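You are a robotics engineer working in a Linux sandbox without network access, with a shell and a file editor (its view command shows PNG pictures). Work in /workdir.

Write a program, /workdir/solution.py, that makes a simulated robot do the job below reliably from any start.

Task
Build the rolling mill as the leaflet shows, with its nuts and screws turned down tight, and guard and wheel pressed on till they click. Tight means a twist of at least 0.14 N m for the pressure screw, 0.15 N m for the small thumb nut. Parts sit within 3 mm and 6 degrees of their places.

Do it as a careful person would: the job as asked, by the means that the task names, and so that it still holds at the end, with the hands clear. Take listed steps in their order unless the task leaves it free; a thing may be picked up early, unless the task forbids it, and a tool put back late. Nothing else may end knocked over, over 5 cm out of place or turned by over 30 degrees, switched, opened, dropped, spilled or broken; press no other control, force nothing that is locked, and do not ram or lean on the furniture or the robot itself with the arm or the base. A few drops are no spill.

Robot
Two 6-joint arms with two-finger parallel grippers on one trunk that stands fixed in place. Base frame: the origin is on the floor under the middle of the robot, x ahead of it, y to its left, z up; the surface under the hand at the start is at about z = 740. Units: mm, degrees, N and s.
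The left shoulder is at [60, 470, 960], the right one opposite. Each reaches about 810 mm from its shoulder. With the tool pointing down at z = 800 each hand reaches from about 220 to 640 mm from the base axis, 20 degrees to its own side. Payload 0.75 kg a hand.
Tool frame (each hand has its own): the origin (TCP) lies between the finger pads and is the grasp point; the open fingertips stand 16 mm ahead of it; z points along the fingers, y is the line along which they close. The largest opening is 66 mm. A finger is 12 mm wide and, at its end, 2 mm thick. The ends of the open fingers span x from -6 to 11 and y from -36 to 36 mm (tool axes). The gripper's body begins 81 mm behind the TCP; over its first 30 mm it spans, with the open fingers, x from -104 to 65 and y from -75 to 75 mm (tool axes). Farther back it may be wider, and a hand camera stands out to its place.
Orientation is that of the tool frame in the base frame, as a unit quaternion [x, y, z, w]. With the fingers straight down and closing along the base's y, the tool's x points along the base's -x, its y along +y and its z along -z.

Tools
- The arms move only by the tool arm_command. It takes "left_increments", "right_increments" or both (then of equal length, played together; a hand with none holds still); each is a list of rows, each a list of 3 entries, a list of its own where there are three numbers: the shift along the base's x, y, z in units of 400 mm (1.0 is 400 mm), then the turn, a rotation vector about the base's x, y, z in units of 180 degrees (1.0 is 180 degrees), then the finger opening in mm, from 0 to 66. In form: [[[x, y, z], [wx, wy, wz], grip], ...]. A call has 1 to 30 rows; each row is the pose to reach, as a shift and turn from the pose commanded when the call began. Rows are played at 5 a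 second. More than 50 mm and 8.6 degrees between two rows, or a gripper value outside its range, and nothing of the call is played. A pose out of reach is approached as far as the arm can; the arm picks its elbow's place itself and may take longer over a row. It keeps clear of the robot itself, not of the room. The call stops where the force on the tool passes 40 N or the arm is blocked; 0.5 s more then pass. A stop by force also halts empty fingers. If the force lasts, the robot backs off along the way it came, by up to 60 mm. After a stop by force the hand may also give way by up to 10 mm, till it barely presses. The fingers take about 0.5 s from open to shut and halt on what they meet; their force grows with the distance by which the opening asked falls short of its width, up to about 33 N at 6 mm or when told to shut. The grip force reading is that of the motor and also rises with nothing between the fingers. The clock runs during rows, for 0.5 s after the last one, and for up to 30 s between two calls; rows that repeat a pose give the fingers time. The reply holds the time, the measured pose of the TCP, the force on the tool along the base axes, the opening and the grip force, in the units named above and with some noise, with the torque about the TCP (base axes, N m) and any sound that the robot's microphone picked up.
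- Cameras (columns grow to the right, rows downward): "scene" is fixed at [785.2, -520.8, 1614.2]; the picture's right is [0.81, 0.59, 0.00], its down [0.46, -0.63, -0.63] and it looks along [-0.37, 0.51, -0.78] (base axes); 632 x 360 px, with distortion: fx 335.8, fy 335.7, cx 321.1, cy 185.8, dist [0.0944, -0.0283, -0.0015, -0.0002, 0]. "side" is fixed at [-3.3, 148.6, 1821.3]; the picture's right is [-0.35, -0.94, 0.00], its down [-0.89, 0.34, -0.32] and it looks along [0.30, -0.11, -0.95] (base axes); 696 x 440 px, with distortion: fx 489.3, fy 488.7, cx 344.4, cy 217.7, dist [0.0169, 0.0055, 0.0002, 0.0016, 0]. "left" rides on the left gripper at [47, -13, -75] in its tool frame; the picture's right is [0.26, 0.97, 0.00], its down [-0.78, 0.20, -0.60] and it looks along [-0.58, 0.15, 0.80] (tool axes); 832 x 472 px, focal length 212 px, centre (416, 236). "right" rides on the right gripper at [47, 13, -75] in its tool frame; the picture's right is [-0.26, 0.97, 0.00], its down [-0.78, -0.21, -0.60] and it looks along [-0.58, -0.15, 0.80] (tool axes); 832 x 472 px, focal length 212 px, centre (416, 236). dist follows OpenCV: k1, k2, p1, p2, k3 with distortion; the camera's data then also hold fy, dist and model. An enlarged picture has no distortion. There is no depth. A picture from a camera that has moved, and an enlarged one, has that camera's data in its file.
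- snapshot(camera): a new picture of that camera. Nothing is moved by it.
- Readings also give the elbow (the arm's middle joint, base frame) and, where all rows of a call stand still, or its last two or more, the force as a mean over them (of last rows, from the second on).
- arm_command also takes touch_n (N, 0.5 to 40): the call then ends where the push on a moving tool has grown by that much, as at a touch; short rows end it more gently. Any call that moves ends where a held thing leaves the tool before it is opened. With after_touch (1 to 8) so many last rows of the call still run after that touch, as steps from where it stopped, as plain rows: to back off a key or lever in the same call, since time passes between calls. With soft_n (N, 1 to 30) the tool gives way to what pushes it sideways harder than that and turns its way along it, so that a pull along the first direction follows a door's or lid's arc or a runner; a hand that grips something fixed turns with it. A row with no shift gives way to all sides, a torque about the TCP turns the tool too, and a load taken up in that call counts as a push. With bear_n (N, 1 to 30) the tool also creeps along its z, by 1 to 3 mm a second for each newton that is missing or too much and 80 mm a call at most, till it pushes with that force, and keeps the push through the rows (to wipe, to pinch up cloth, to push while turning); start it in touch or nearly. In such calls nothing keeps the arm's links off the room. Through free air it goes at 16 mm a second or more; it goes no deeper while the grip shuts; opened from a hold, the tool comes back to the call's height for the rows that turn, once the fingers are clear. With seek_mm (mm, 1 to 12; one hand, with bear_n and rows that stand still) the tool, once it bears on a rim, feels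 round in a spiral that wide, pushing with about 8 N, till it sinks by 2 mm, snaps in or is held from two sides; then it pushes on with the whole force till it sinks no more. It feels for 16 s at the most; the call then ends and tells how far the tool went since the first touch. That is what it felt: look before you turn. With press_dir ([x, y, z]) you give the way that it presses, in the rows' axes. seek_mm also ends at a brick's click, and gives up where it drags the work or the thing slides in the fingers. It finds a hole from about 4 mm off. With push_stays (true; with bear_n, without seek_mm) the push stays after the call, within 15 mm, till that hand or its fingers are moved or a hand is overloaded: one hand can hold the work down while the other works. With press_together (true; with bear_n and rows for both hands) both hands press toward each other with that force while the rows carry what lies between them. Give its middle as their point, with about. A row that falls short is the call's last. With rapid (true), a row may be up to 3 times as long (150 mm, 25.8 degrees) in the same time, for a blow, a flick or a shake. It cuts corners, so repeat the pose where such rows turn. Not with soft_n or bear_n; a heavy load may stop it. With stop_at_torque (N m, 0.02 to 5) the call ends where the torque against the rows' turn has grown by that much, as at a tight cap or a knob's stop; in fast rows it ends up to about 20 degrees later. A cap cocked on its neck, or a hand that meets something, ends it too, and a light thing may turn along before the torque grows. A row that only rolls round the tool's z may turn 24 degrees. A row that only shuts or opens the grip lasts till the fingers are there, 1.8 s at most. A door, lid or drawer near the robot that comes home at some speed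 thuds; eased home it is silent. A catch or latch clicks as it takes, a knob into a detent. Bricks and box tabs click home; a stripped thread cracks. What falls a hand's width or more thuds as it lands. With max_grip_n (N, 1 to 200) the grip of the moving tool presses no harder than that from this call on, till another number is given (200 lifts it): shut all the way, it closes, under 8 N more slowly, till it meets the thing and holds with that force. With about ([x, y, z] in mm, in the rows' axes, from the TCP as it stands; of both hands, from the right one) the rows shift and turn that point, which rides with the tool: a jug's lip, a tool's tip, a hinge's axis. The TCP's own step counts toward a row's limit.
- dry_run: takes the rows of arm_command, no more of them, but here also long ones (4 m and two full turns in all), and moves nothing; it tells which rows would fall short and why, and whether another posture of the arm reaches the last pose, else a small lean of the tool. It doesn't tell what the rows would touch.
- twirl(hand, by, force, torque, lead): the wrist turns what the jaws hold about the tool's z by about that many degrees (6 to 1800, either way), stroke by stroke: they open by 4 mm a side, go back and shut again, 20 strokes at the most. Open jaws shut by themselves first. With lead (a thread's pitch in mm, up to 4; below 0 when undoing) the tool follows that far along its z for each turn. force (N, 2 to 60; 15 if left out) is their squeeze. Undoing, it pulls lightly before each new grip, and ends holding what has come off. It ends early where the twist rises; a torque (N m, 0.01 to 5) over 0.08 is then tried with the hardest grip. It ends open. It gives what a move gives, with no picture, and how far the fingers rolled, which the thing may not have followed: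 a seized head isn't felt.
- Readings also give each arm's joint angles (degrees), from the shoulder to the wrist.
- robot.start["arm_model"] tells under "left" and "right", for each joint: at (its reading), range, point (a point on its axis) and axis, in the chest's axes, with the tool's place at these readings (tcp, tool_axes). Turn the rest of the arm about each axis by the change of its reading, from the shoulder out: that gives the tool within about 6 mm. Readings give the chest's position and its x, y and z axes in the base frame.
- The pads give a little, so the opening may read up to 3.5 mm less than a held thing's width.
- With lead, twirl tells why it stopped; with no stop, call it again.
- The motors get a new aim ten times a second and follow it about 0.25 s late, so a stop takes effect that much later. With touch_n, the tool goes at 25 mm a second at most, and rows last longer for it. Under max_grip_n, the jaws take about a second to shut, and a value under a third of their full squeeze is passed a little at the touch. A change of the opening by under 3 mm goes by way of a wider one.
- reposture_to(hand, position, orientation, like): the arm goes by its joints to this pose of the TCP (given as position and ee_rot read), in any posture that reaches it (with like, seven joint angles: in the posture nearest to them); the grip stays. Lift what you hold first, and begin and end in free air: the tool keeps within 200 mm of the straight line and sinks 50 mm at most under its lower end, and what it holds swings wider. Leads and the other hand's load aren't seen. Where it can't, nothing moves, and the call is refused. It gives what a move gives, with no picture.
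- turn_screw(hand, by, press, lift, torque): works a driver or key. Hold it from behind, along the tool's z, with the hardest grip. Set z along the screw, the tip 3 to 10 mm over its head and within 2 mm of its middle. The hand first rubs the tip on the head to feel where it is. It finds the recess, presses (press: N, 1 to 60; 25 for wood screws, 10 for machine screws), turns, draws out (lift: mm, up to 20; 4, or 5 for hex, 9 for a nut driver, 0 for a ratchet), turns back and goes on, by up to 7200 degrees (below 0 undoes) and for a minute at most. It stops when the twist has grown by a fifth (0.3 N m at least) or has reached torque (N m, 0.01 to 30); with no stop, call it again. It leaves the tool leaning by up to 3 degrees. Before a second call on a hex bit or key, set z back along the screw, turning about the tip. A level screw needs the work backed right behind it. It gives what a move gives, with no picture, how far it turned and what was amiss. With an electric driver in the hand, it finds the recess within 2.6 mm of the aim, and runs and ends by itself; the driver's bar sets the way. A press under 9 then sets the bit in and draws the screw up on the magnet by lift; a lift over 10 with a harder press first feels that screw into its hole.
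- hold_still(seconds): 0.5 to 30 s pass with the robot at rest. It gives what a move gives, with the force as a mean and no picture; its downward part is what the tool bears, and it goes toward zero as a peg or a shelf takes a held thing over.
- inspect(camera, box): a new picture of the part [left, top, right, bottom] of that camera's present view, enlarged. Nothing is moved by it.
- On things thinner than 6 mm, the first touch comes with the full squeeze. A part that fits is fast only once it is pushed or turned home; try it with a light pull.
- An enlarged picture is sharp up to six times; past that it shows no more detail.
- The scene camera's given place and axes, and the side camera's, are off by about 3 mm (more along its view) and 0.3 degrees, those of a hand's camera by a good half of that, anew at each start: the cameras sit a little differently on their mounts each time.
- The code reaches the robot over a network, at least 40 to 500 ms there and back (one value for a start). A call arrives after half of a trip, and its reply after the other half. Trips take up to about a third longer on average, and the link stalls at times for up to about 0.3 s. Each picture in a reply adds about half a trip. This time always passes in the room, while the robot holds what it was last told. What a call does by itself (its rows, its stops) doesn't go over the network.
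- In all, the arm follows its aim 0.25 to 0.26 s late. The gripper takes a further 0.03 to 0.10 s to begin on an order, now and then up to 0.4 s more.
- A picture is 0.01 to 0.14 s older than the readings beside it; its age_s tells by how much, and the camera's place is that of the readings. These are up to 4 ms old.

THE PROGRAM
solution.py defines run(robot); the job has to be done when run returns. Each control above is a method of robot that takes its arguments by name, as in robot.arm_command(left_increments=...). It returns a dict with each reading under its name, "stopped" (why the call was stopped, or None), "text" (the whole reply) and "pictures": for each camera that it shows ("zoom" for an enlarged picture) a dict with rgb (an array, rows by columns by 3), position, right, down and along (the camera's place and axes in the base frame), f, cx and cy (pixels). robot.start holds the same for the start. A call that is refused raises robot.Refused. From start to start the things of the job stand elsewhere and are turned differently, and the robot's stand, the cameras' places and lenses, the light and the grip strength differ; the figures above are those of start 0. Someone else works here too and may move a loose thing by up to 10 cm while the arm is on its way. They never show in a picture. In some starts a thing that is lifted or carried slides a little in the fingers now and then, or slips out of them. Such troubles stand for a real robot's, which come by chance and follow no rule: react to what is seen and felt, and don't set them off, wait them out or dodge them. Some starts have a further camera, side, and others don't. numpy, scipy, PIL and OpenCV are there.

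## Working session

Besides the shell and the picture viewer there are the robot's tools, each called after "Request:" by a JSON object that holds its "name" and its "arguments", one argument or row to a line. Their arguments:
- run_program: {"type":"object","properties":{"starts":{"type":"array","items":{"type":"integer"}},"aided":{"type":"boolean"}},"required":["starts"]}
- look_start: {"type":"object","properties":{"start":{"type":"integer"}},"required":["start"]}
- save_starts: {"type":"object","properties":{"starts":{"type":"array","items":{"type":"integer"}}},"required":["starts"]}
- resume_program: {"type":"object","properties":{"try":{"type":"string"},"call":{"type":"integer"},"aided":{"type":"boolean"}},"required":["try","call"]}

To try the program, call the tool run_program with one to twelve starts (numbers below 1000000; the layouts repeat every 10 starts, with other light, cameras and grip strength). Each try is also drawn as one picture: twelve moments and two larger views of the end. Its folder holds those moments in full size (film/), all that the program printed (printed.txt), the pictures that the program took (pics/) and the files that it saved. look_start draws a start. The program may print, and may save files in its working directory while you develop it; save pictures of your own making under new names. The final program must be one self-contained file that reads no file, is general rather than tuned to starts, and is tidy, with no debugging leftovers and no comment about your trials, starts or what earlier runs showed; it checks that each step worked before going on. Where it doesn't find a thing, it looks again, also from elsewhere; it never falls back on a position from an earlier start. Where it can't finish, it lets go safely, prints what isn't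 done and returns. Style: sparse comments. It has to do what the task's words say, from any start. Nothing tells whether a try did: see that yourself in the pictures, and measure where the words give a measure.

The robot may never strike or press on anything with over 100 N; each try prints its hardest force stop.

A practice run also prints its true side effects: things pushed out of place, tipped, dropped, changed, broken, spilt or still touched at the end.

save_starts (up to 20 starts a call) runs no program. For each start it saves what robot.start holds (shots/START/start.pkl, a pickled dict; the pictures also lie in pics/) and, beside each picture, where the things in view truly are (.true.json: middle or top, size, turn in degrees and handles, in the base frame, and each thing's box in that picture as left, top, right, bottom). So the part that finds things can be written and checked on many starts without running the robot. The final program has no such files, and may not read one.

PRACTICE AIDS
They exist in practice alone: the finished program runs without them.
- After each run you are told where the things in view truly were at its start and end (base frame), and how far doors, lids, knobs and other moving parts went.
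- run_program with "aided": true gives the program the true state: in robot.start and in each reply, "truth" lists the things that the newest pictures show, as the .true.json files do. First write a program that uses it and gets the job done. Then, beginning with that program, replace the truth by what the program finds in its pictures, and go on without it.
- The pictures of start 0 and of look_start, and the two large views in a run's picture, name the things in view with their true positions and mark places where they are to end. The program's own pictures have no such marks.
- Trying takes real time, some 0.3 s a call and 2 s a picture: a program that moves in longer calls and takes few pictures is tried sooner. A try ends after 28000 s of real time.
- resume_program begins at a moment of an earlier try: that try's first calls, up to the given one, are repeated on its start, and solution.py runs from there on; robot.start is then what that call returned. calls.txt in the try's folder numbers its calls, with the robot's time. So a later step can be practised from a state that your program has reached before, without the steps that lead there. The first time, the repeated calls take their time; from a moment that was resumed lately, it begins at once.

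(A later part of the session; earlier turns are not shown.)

View /workdir/pics/m.png

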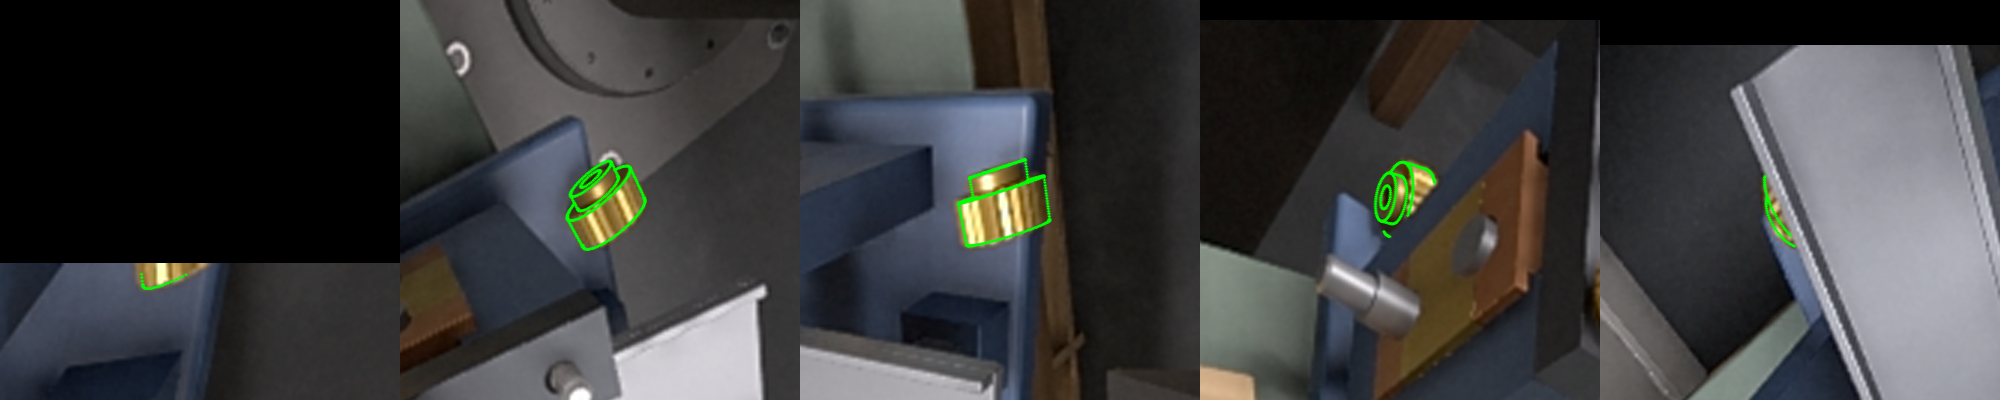

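```bash
cd /workdir && wc -l src/*.py && cat src/42_survey.py
```

```text
   102 src/00_head.py
   102 src/10_shape.py
   180 src/12_models.py
    92 src/14_kinds.py
   264 src/20_vision.py
   166 src/25_finding.py
   333 src/30_arm.py
    63 src/35_terrain.py
   158 src/40_scene.py
   248 src/42_survey.py
   186 src/50_plan.py
   116 src/55_haul.py
   534 src/60_work.py
    16 src/90_run.py
    57 src/dev.py
  2617 total

    def spot(self, view, within=520):
        """Identifies whatever has a part's colour in a whole view and is not yet accounted for."""
        ground = view.ground(np.dstack(np.mgrid[:472, :832][::-1]), TABLE + 10)
        near = (ground[..., 0] > 200) & (norm(ground - view.pose[:3, 3], axis=2) < within)
        if self.inland is not None:
            near &= sample(self.inland, ground) > 0
        masks = colours(view)
        for colour in ('red', 'grey', 'dark', 'brass', 'copper'):
            kinds = [SCREW, YOKE] if colour == 'dark' else [k for k in KINDS if k.colour == colour]
            tried = np.zeros(near.shape, bool)
            for _ in range(12):
                open_to = near & ~tried & view.uncovered(self.sure_things(), 3)
                blob = next((b for b in blobs(masks[colour] & open_to, 12) if part_sized(view, b, masks)), None)
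                if blob is None:
                    break
                pixels, place = np.argwhere(blob)[:, ::-1], ground[blob].mean(0)
                tried |= blob
                if not self.missing() and any(norm(place - at) < 25 for shade, at in self.decoys if shade == colour):
                    continue
                slack = 14 * view.scale(place)
                zoom = view.arm.zoom(np.r_[pixels - slack, pixels + slack])
                part = self.identify(zoom, colour, carried_over(grown(blob, 1), view, zoom), kinds)
                log('  spot', colour, place, part and (part.kind.name, part.quality, part.middle))  # DEV
                if part:
                    tried = tried & ~blob | (view.silhouette(part.thing) > 0)
                    self.enter(part)
                else:
                    self.decoys.append((colour, place))

    def sure_things(self):
        return self.things(but=[part for part in self.parts if part.quality < 0.58], boards=False)

    def identify(self, view, colour, region, kinds):
        others, mask = self.sure_things(), colours(view)[colour]
        blob = (mask > 0) & region & view.uncovered(others)
        found = recognise(view, mask, blob, kinds, others) if blob.sum() > 50 else None
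        if found is None:
            return None
        kind, fit, quality = found
        if view.silhouette((kind.shape, fit.pose))[blob].mean() < 0.1:
            return None
        if kind in (LONG, SHORT):
            kind = roller_kind(view.arm.close_up(LONG.shape, fit.pose), fit.pose)
        if kind is None or quality < 0.5 and kind not in self.missing():
            return None
        fit, lead = righted(kind, fit, view, others)
        return Part(kind, fit.pose, quality, view, lead)

    def enter(self, part):
        """Adds a sighting to the parts, as a new one or as a second view of a known one."""
        rivals = [other for other in self.parts if other.seat is None and other.same_as(part)]
        if not rivals:
            part.ground()
        best = max(rivals + [part], key=lambda p: p.quality + p.examined)
        for other in rivals + [part]:
            if other is not best and other.kind is best.kind and not best.examined:
                best.correct(other.middle - best.middle, other.spread)
                best.lead += other.belief(best.pose)
        if best.lead < 0:
            best.pose, best.lead = best.pose @ LOOKALIKES[best.kind][0], -best.lead
        self.parts = [other for other in self.parts if other not in rivals] + [best]

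    def missing(self):
        """The kinds of which some parts are not found."""
        return [kind for kind in KINDS
                if sum(p.kind is kind and p.quality > 0.47 for p in self.parts) < kind.count]

    def weed(self):
        """Keeps the likeliest parts of each kind."""
        self.parts = [part for kind in KINDS for part in
                      sorted((p for p in self.parts if p.kind is kind), key=lambda p: -p.quality)[:kind.count]]

    def lose(self, part):
        log('lost', part.kind.name, part.middle)  # DEV
        self.parts.remove(part)
        self.traces.append(part.middle)

    def overview(self, arm, x, y, pitch, yaw=0):
        T = shift(x, -y * arm.sign, TABLE + 255) @ turn(Z, yaw * arm.sign) @ turn(Y, -pitch) @ DOWN
        if arm.strain(T) == np.inf:
            return
        self.travel(arm, T, opening=OPEN, rest=2)
        view = arm.snapshot()
        if arm.table_hue is None:
            arm.table_hue = table_hue(view)
        self.overviews.append(view)
        self.spot(view)

    def survey(self):
        for arm in self.arms[::-1]:
            for x, pitch in ((400, 0), (255, 0), (490, 14), (500, 32)):
                self.overview(arm, x, 270, pitch)
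        self.chart()
        self.seek()
        self.chart()

    def seek(self, kinds=KINDS):
        """Looks from more and more places until the parts of those kinds are accounted for."""
        places = [(400, 270, 0), (255, 270, 0), (470, 270, 14), (480, 270, 32), (330, 90, 5, 40),
                  (440, 110, 25, 40), (270, 470, 0), (440, 470, 8), (540, 450, 25), (250, 90, 0, 40),
                  (380, 300, 10, 60), (380, 300, 10, -60)]
        for place, arm in itertools.product(places[4:] + places[:4], self.arms):
            if not set(kinds) & set(self.missing()):
                return
            self.overview(arm, *place)

    def track(self):
        """Looks, from several sides, round the places where parts have gone astray."""
        while self.traces:
            point, unlike = np.r_[self.traces.pop()[:2], TABLE + 15], []
            arms = sorted(self.arms, key=lambda arm: norm(point - arm.shoulder) - 150 * (arm is self.busy))
            for arm, distance in zip(np.repeat(arms, (3, 2)), (260, 230, 300, 260, 230)):
                if self.missing() and self.look(arm, point, distance, unlike=unlike):
                    view = arm.snapshot()
                    unlike.append(point - view.pose[:3, 3])
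                    self.update(view, 480)

    def chart(self):
        """Works out the boards' places, the table's extent, and what else stands on it."""
        self.weed()
        masks = [colours(view) for view in self.overviews]
        wood = charted(self.overviews, [m['wood'] for m in masks], TABLE + 8) > 0.3
        outlines = [cv2.minAreaRect(CELLS[blob].astype('f4')) for blob in blobs(grown(grown(wood, -2), 2), 1200)[:3]]
        poses = [shift(*centre, TABLE) @ turn(Z, slant + k * 90) for centre, _, slant in outlines for k in range(4)]
        self.boards = []
        for shape, kind, holder in zip(BOARDS, (LONG, WHEEL), ((35, 5, 33), (90, -92, 56))):
            for part in [part for part in self.parts if part.kind is kind][:bool(poses)]:
                T = min(poses, key=lambda T: norm(apply(T, holder) - part.middle))
                views = sorted(self.overviews, key=lambda v: -v.edges(shape, T)[3] * v.scale(T[:3, 3]))
                fit = Fit(shape, T, views[:1], 14, self.things(boards=False), prior=ON_TABLE)
                log('board', fit.score, fit.seen, step_between(T, fit.pose), fit.pose[:3, 3], heading(fit.pose))  # DEV
                self.boards.append((shape, levelled(fit.pose)))
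        bare = [grown(grown(m['table'], -1), 1) | ~view.uncovered(self.things(), 3)
                for view, m in zip(self.overviews, masks)]
        clear = blobs(grown(grown(charted(self.overviews, bare, TABLE) > 0.45, -2), 2), 1)[0]
        top = np.zeros(clear.shape, 'u1')
        footprint(top, CELLS[clear], 1, CELL)
        self.inland = CELL * cv2.distanceTransform(grown(top, 1), cv2.DIST_L2, 5)
        unknown = grown(grown((top.cumsum(0) > 3) & ~clear, -7), 7)
        rise = np.zeros(unknown.shape, 'f4')
        for k in range(1, len(rise)):
            rise[k] = unknown[k] * np.clip(rise[k - 1] + 1.8 * CELL, 15, 260)
        self.backdrop = TABLE + rise

    def floor(self, points):
        """The height of the table, or of a board, under each point."""
        heights = np.full(points.shape[:-1], TABLE)
        for shape, T in self.boards:
            heights[(abs((points[..., :2] - T[:2, 3]) @ T[:2, :2]) < shape.solids[0].max(0)[:2]).all(-1)] += 8.6
        return heights

    def bedded(self, part):
        """A part's pose without the few mm by which it seems to float or to sink into its floor."""
        corners = apply(part.pose, part.kind.shape.corners)
        gap = (corners[:, 2] - self.floor(corners)).min()
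        return shift(0, 0, -gap if abs(gap) < 6 else 0) @ part.pose

    def examine(self, arm, part, reach=12, least=0.33):
        """Measures a loose part anew from where the hand is; False if it is not there."""
        kind, others = part.kind, self.things(but=[part], boards=False)
        view = arm.close_up(kind.shape, part.pose, reach)
        fit = Fit(kind.shape, part.pose, [view], reach / 2, others)
        if FRAME.distance(apply(inv(self.frame), part.middle)) < 30 and part.middle[2] > TABLE + 55:
            quality = 0.8 * fit.score * (fit.seen > 0.2)
        else:
            mask, outline = colours(view)[kind.colour], view.silhouette(part.thing)
            blob = (grown(outline, reach * view.scale(part.middle) / 3) & mask & view.uncovered(others)) > 0
            if blob.sum() < 50:
                return False
            lowest = apply(part.pose, kind.shape.corners)[:, 2].min()
            fits = search(kind.shape, view, mask, blob, [placed(part.pose, 0)], others, 1, lowest) + [fit]
            quality, fit = max(((likeness(kind, fit, view, mask, others), fit) for fit in fits), key=first)
            again = recognise(view, mask, blob, [kind], others) if quality < 0.58 else None
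            if again and again[2] > 1.1 * quality:
                _, fit, quality = again
        log('  examine', kind.name, quality, np.array(getattr(fit, 'info', 0)), step_between(part.pose, fit.pose, kind.shape.centre))  # DEV
        if quality < least:
            show(view, [(kind.shape, fit.pose)], others)  # DEV
            return False
        fit, part.lead = righted(kind, fit, view, others, part.belief(fit.pose))
        part.pose, part.spread = fit.pose, Part(kind, fit.pose, quality, view).spread
        part.quality, part.examined = max(quality, 0.6), True
        show(view, [part.thing], others)  # DEV
        return True

    def make_sure(self, arm, part):
        """Looks at a part from other sides while it is in doubt which way round it lies."""
        unlike = [part.middle - arm.camera[:3, 3]]
        while part.kind in LOOKALIKES and part.lead < 10 + part.kind.shape.radius / 3 and len(unlike) < 3:
            if not self.look(arm, part.middle, 130 + part.kind.shape.radius, unlike=unlike):
                break
            unlike.append(part.middle - arm.camera[:3, 3])
            self.examine(arm, part, least=0.45)
        return len(unlike) == 1

    def update(self, view, within, target=None):
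        """Takes in what has gone from the nearer part of a whole view, and what has come into it."""
        masks = colours(view)
        masks['copper'] = masks['brass'] = masks['copper'] | masks['brass']
        for part in [p for p in self.parts if p.seat is None and norm(p.middle - view.pose[:3, 3]) < within]:
            corners = apply(part.pose, part.kind.shape.corners)
            if part is not target and view.sees(corners, self.things(but=[part], boards=False)).mean() > 0.9:
                body = view.silhouette(part.thing)
                if masks[part.kind.colour][grown(body, 7 * view.scale(part.middle)) > 0].sum() < 0.12 * body.sum():
                    self.lose(part)
        self.spot(view, within)

    def review(self, arm, target):
        """Measures anew what stands close to a part that is about to be grasped."""
        for part in [p for p in self.parts if p is not target and p.seat is None]:
            corners = apply(part.pose, part.kind.shape.corners)
            close = target.kind.shape.distance(apply(inv(target.pose), corners)).min() < 30
            if close and arm.sees(corners).mean() > 0.7:
                self.examine(arm, part, least=0.5)
        self.update(arm.snapshot(), 260, target)

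    def sight_frame(self, arm, focus, reach=6):
        """The frame's pose as this hand's camera has it, with most weight on the given points of it."""
        others = self.things(but=[FRAME], boards=False)
        if self.load:
            others.append((self.load.shape, self.load.pose))
        views = [arm.snapshot(), arm.zoom(arm.pixels(apply(self.frame, focus)))]
        fit = Fit(FRAME, self.frame, views[:1], reach, others, ON_TABLE)
        fit = Fit(FRAME, fit.pose, views, 1.5, others, ON_TABLE)
        log('  frame', fit.score, fit.seen, step_between(self.frame, fit.pose, np.mean(focus, 0)))  # DEV
        [show(view, [(FRAME, fit.pose)], others) for view in views]  # DEV
        self.unsure = fit.score < 0.55
        if fit.score < 0.35:
            raise Trouble('the frame is not where it was')
        if fit.score > 0.65 and norm(step_between(self.frame, fit.pose)[2:5]) > 4:
            self.frames.append(levelled(fit.pose))
        return fit.pose


def levelled(T):
    return shift(*T[:2, 3], TABLE) @ turn(Z, heading(T))


def table_hue(view):
    ground = view.ground(np.dstack(np.mgrid[:472, :832][::-1]), TABLE)
    shades = hues(view, 1)[view.uncovered(margin=4) & (abs(ground[..., :2] - (480, 0)) < (140, 560)).all(2)]
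    return np.median(shades[(shades[:, 0] < 0.03) & (shades[:, 1] > -0.12)], 0)


def blue(view):
    red, green, blue = np.moveaxis(np.log(cv2.GaussianBlur(view.rgb, (0, 0), 1.0) + 6.0), -1, 0)
    return ((blue - red > 0.3) & (blue - green > 0.12)).astype('f4')
```

```bash
cd /workdir && cat src/25_finding.py src/40_scene.py
```

```text
# ---------------------------------------------------------------- telling parts apart

class Part:
    """pose is in the base frame while the part lies loose; seat, on the frame, once it is fitted.

    lead is the evidence that it lies this way round rather than as its lookalike.
    """

    def __init__(self, kind, pose, quality, view, lead=0.0):
        self.kind, self.pose, self.quality, self.lead = kind, pose, quality, lead
        self.seat, self.examined, self.way_out = None, False, 40 * Z
        ray = self.middle - view.pose[:3, 3]
        self.spread = (0.014 * norm(ray)) ** 2 * np.eye(3) + 0.04 ** 2 * np.outer(ray, ray)
        self.view = view  # DEV

    @property
    def thing(self):
        return self.kind.shape, self.pose

    @property
    def middle(self):
        return apply(self.pose, self.kind.shape.centre)

    def correct(self, offset, spread):
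        gain = self.spread @ np.linalg.inv(self.spread + spread)
        self.pose, self.spread = shift(gain @ offset) @ self.pose, self.spread - gain @ self.spread

    def ground(self):
        """Draws the estimate along its line of sight to about the table's height."""
        if self.kind not in (LONG, SHORT):
            lowest = apply(self.pose, self.kind.shape.corners)[:, 2].min()
            self.correct(Z * (TABLE + 6 - lowest), np.diag([1e6, 1e6, 36]))

    def belief(self, pose):
        """What speaks for that pose being the right way round, or against it."""
        if self.kind not in LOOKALIKES:
            return 0.0
        axis = LOOKALIKES[self.kind][1]
        along = self.pose[:3, axis] @ pose[:3, axis]
        return min(self.lead, 60) * np.sign(along) * (abs(along) > 0.7)

    def same_as(self, other):
        gap = other.middle - self.middle
        spread = self.spread + other.spread + (self.kind.shape.radius / 8) ** 2 * np.eye(3)
        return self.kind.colour == other.kind.colour and gap @ np.linalg.solve(spread, gap) < 11


def righted(kind, fit, view, others, belief=0.0):
    """The fit or that of its lookalike, whichever has more to show for itself, and by how much."""
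    if kind not in LOOKALIKES:
        return fit, np.inf
    rival = Fit(kind.shape, fit.pose @ LOOKALIKES[kind][0], [view], 2, others)
    lead = fit.evidence - rival.evidence + belief
    log('   righted', kind.name, fit.evidence - rival.evidence, belief)  # DEV
    return fit if lead >= 0 else rival, abs(lead)


def likeness(kind, fit, view, mask, others, in_sight=0.85):
    """0 to 1: the edges match, the colour fills the outline, and it stops there."""
    if not fit.score or apply(fit.pose, kind.shape.corners)[:, 2].min() < TABLE - 14:
        return 0.0
    scale = view.scale(apply(fit.pose, kind.shape.centre))
    body = view.silhouette((kind.shape, fit.pose))
    free = view.uncovered(others)
    inside = (body > 0) & free
    around = (grown(body, 3.5 * scale) > grown(body, scale)) & free
    if not inside.any() or not around.any():
        return 0.0
    fit.info = (fit.score, mask[inside].mean(), mask[around].mean(), fit.seen)  # DEV
    return fit.score * np.sqrt(mask[inside].mean()) * (1 - mask[around].mean()) * min(fit.seen / in_sight, 1)


def presence(kind, fit, views, others):
    """Like likeness, for a part among other things: the edges match, and what shows of it has its colour."""
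    points, shades = apply(fit.pose, kind.shape.body), []
    for view in views:
        columns, rows = np.round(view.project(points[view.sees(points, others)])).astype(int).T
        shades += list(view.shade(kind.colour)[rows, columns])
    fit.info = (fit.score, np.mean(shades or 0), len(shades) / len(points) / len(views))  # DEV
    return fit.score * np.sqrt(np.mean(shades or 0)) * min(4 * len(shades) / len(points) / len(views), 1)


def hunt(kind, views, others, kin, space):
    """The likeness and best fit of a part, in any attitude, to its colour in views of a space 2 x 130 mm wide.

    kin are those of the other things that have this colour themselves.
    """
    shape, cells = kind.shape, np.moveaxis(np.mgrid[-130:131:4, -130:131:4, 2:180:4], 0, -1)
    points, votes, chance = apply(space, cells.reshape(-1, 3)), 0, np.random.default_rng(0)
    for view in views:
        chart = np.where(view.shade(kind.colour), 1, np.where(view.uncovered(others), -1, -0.3))
        pixels = view.project(points).reshape(len(cells), -1, 2).astype('f4')
        votes += cv2.remap((chart * view.uncovered(kin, 1)).astype('f4'), pixels, None, cv2.INTER_LINEAR).ravel()
    for other, T in others:
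        for at in np.array_split(np.flatnonzero((votes > 0) & (norm(points - apply(T, other.centre), axis=1) < other.radius)), 9):
            votes[at[other.distance(apply(inv(T), points[at])) < -1]] = -1
    votes = votes.reshape(cells.shape[:3]) / len(views)

    def support(poses):
        at = (apply(poses, shape.body) - cells[0, 0, 0]) / 4
        return ndimage.map_coordinates(votes, np.moveaxis(at, -1, 0), order=1, cval=-0.5).mean(-1)

    def scattered(poses, count, degrees, mm):
        moves = shift(chance.normal(0, mm, (count, len(poses), 3)))
        moves[..., :3, :3] = Rotation.from_rotvec(chance.normal(0, degrees, (count * len(poses), 3)), degrees=True) \
            .as_matrix().reshape(count, -1, 3, 3)
        return poses @ about(shape.centre, moves)

    heaps = ndimage.gaussian_filter(np.maximum(votes, 0) ** 2, 2)
    peaks = np.flatnonzero(heaps == ndimage.maximum_filter(heaps, 7))
    seeds = cells.reshape(-1, 3)[peaks[np.argsort(-heaps.ravel()[peaks])[:3]]]
    poses = scattered(shift(seeds - shape.centre), 900, 200, shape.radius / 6).reshape(-1, 4, 4)
    poses = poses[np.argsort(-support(poses))[:60]]
    for spread in np.geomspace(1, 0.15, 8):
        tries = np.r_[[poses], scattered(poses, 24, 15 * spread, 5 * spread)]
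        poses = tries[support(tries).argmax(0), np.arange(len(poses))]
    fits = []
    for T in poses[np.argsort(-support(poses))]:
        if len(fits) < 10 and not any(kind.same_pose(T, start) for start, _ in fits):
            fits.append((T, Fit(shape, space @ T, views, 4, others)))
    log('  hunt', kind.name, seeds.tolist(), [(round(float(support(T)), 2), round(float(presence(kind, f, views, others)), 2)) for T, f in fits])  # DEV
    return max(((presence(kind, fit, views, others), fit) for _, fit in fits), key=first)


def blob_area(view, blob):
    return blob.sum() / view.scale(view.ground(np.argwhere(blob).mean(0)[::-1], TABLE + 15)) ** 2


def part_sized(view, blob, masks):
    if not 90 < blob_area(view, blob) < 14000 or not grown(blob, -1).any():
        return False
    return (masks['table'] | masks['wood'])[grown(blob, 4) > grown(blob, 1)].mean() > 0.25


def recognise(view, mask, blob, kinds, others):
    """The kind, fit and likeness that account best for a blob: lying flat or, failing that, leaning."""
    kinds = [kind for kind in kinds if blob_area(view, blob) > 0.25 * kind.shape.radius ** 2]
    found = []
    for leaning in (False, True):
        for kind in kinds:
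            for fit in search(kind.shape, view, mask, blob, kind.attitudes(leaning), others, 3, TABLE + 5):
                share = view.silhouette((kind.shape, fit.pose))[blob].mean()
                found.append((likeness(kind, fit, view, mask, others), share ** 0.3, kind, fit))
        quality, _, kind, fit = max(found, key=lambda f: f[0] * f[1], default=(0, 0, None, None))
        if not 0.25 < quality < 0.58:
            break
    log('  rec', leaning, [(f[2].name[:6], round(float(f[0]), 2)) for f in sorted(found, key=lambda f: -f[0] * f[1])[:5]], np.array(getattr(fit, 'info', 0)))  # DEV
    return (kind, fit, quality) if quality > 0.4 else None


def roller_kind(view, pose):
    """The two rollers differ only by the long one's end; None where that is out of sight."""
    points = apply(pose, grid((66, 84), 1, 1, 2))
    if view.sees(points).mean() < 0.6:
        return None
    columns, rows = np.round(view.project(points[view.sees(points)])).astype(int).T
    return LONG if colours(view)['grey'][rows, columns].mean() > 0.5 else SHORT


def carried_over(mask, view, zoom):
    """A mask of a whole view, as it lies in an enlarged part of it."""
    factor = zoom.f / view.f
    warp = np.c_[factor * np.eye(2), zoom.centre - factor * view.centre]
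    return cv2.warpAffine(mask.astype('u1'), warp, zoom.rgb.shape[1::-1]) > 0

# ---------------------------------------------------------------- the scene

FRAME_SPOTS = (480, 30), (400, 30), (580, 30), (480, 180), (480, -120)


class Scene:
    """Where things are, and how the arms truly stand."""

    def __init__(self, robot):
        self.robot = robot
        self.arms = [Arm(robot, 'left'), Arm(robot, 'right')]
        self.frames, self.sightings = [], []
        self.parts, self.boards, self.overviews = [], [], []
        self.traces, self.decoys = [], []
        far = (CELLS[..., 0] > 660) & (abs(CELLS[..., 1] - 75) < 325)
        self.backdrop = (TABLE + np.where(far, 260, 145 * (CELLS[..., 0] > 200))).astype('f4')
        self.inland, self.busy, self.load, self.unsure = None, None, None, False

    @property
    def frame(self):
        return self.frames[-1]

    def things(self, but=(), boards=True):
        """The shapes and poses of all that is known, but for what is in a hand."""
        but = [*but, self.load and self.load.part]
        things = [(FRAME, self.frame)] if self.frames and FRAME not in but else []
        return things + self.boards * boards + [
            (part.kind.shape, part.pose if part.seat is None else self.frame @ part.seat)
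            for part in self.parts if part not in but]

    def mounted(self, frame, but=None):
        """The shapes and poses of the fitted parts, were the frame to stand so."""
        return [(part.kind.shape, frame @ part.seat) for part in self.parts if part.seat is not None and part is not but]

    def terrain(self, but=()):
        return Terrain(self.backdrop, self.things(but))

    def travel(self, arm, T, terrain=None, opening=None, rest=1):
        """Rises, crosses at the lowest height that is clear, and comes down to T."""
        terrain, load = terrain or self.terrain(), self.load
        if self.busy is not arm:
            self.park(self.busy)
            self.busy = arm
        points, clearance = hand_points(max(arm.gap, opening or 0)), 16
        if load and load.arm is arm:
            points, clearance = np.r_[points, apply(load.hold, load.shape.corners)], 20 + 14 * load.kind.heavy
        arm.bound_for, end = T, arm.joints(T)
        least = TABLE + (75 + 20 * len(arm.mishaps)) * (norm(T[:2, 3] - arm.goal[:2, 3]) > 120)
        for z in np.arange(min(arm.goal[2, 3], T[2, 3]), TABLE + 360, 12):
            up, down = arm.straight(arm.want, arm.raised(arm.goal, z), 25), arm.straight(end, arm.raised(T, z), 25)
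            across = arm.fk(np.linspace(up[-1], down[-1], 30) + arm.errors[:6])
            if terrain.room(across, points, 14).min() > clearance and apply(across, points)[..., 2].min() > least:
                break
        path = [up, arm.sweep(up[-1], down[-1]), down[-2::-1], [end]]
        arm.grip, arm.trim = arm.grip if opening is None else opening, np.zeros(6)
        if not arm.play(np.concatenate(path), rest):
            raise Trouble(f'the {arm.name} arm met something on its way')
        if rest > 2:
            arm.settle()

    def park(self, arm):
        if arm:
            self.busy = arm
            self.travel(arm, shift(250, -500 * arm.sign, TABLE + 250) @ DOWN, rest=0)
            self.busy = None

    def look(self, arm, point, distance, wrist=None, unlike=()):
        """Brings the point into view: with the least motion, the wrist as given, or unlike some earlier rays."""
        terrain, poses = self.terrain(), arm.viewpoints(point, distance)
        joints = arm.joints(poses)
        cost = arm.strain(poses) + norm(joints - arm.want, axis=1) / 30
        if wrist is not None:
            cost += norm(joints[:, (3, 5)] - wrist, axis=1) / 8
        for ray in unlike:
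            cost += np.maximum(35 - angle(point - apply(poses, arm.given_mount[:3, 3]), ray), 0) / 3
        for k in np.argsort(cost)[:300]:
            if cost[k] < np.inf and terrain.room(poses[k], hand_points(OPEN), 14) > 20:
                self.travel(arm, poses[k], terrain, OPEN, rest=3)
                return True
        return False

    def note(self, view, fit):
        """Adds a sighting of the frame and fits the arms' errors and the frame's place to all."""
        to_camera = np.kron(np.eye(2), view.pose[:3, :3].T)
        spread = np.linalg.inv(to_camera @ fit.weight @ to_camera.T + 1e-4 * np.eye(6))
        weight = np.linalg.cholesky(np.linalg.inv(spread + np.diag([0.05] * 3 + [0.2] * 3) ** 2)).T
        self.sightings.append((self.arms.index(view.arm), len(self.frames) - 1, view.joints,
                               inv(view.pose) @ fit.pose, weight))
        self.adjust()
        log('note', view.arm.name, fit.score, fit.seen, 'miss', self.miss, 'err', view.arm.errors, 'frame', self.frame[:2, 3], heading(self.frame))  # DEV

    def adjust(self):
        which, stand, joints, seen, weights = map(np.array, zip(*self.sightings))
        likely = np.tile([1.5, 0.4, 0.6, 3, 1.5, 2.5] + [0.2] * 3 + [1.5] * 3, 2)

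        def frames(x):
            return shift(np.c_[x[24::3], x[25::3], np.full(len(self.frames), TABLE)]) @ turn(Z, x[26::3])

        def misses(x):
            cameras = np.zeros((len(which), 4, 4))
            for k, arm in enumerate(self.arms):
                cameras[which == k] = arm.true_poses(joints[which == k], x[12 * k:12 * k + 12])[1]
            steps = step_between(inv(cameras) @ frames(x)[stand], seen, FRAME.centre)
            weighed = (weights @ steps[..., None])[..., 0]
            weighed /= np.sqrt(1 + (weighed ** 2).mean(1, keepdims=True) / 4) ** 0.75
            return np.r_[weighed.ravel(), x[:24] / likely, (x - start)[24:] / 1000]

        start = np.concatenate([arm.errors for arm in self.arms]
                               + [(T[0, 3], T[1, 3], heading(T)) for T in self.frames])
        x = least_squares(misses, start, max_nfev=12).x
        self.arms[0].errors, self.arms[1].errors, self.frames = x[:12], x[12:24], list(frames(x))
        self.miss = misses(x)[:6 * len(which)].reshape(-1, 6).std(1).round(1)[-12:]  # DEV

    def find_frame(self, arm, spots, moved=True):
        """Looks for the frame round each spot in turn, knowing nothing of how it stands."""
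        for spot in spots:
            if not self.look(arm, np.r_[spot, TABLE + 50], 380):
                continue
            view = arm.snapshot()
            for blob in blobs(blue(view), 900)[:2]:
                middle = view.ground(np.argwhere(blob).mean(0)[::-1], TABLE + 35)
                if not 250 < middle[0] < 750 or abs(middle[1]) > 350 or not self.look(arm, middle, 370):
                    continue
                view = arm.zoom(arm.pixels(middle + grid(100, 100, (-35, 100), 300)))
                mask = blue(view)
                starts = [fit.pose @ half for blob in blobs(mask, 3000)[:1] for fit in
                          search(FRAME, view, mask, blob, turn(Z, np.arange(0, 360, 5))) for half in HALF_TURNS]
                fits = [Fit(FRAME, T, [view], 8, self.mounted(T)) for T in starts + self.frames[-1:]]
                log('find', [round(float(f.score), 2) for f in fits])  # DEV
                best = max(fits, key=lambda fit: fit.score, default=None)
                if best and best.score > 0.4:
                    if moved:
                        self.frames.append(best.pose)
                    self.note(view, best)
                    self.unsure = False
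                    return
                break
        raise Trouble('the frame was not found')

    def refind_frame(self, arm):
        """Measures the frame after it has been moved, from where the hand is if it can."""
        view = arm.snapshot()
        fit = Fit(FRAME, self.frame, [view], 10, self.things(but=[FRAME], boards=False), ON_TABLE)
        log('  refind', fit.score, fit.seen, step_between(self.frame, fit.pose), fit.pose[:2, 3], heading(fit.pose))  # DEV
        if fit.score < 0.6:
            return self.find_frame(arm, [self.frame[:2, 3], *FRAME_SPOTS])
        self.note(view, fit)
        self.unsure = False

    def calibrate(self, arm):
        for distance, wrist in ((300, (-40, 80)), (220, (35, 130)), (280, (40, -20)),
                                (200, (-30, -90)), (330, (0, -130))):
            if self.look(arm, apply(self.frame, (0, 0, 55)), distance, wrist):
                view = arm.close_up(FRAME, self.frame, 10)
                fit = Fit(FRAME, self.frame, [view], 8)
                if fit.score > 0.35:
                    self.note(view, fit)
```

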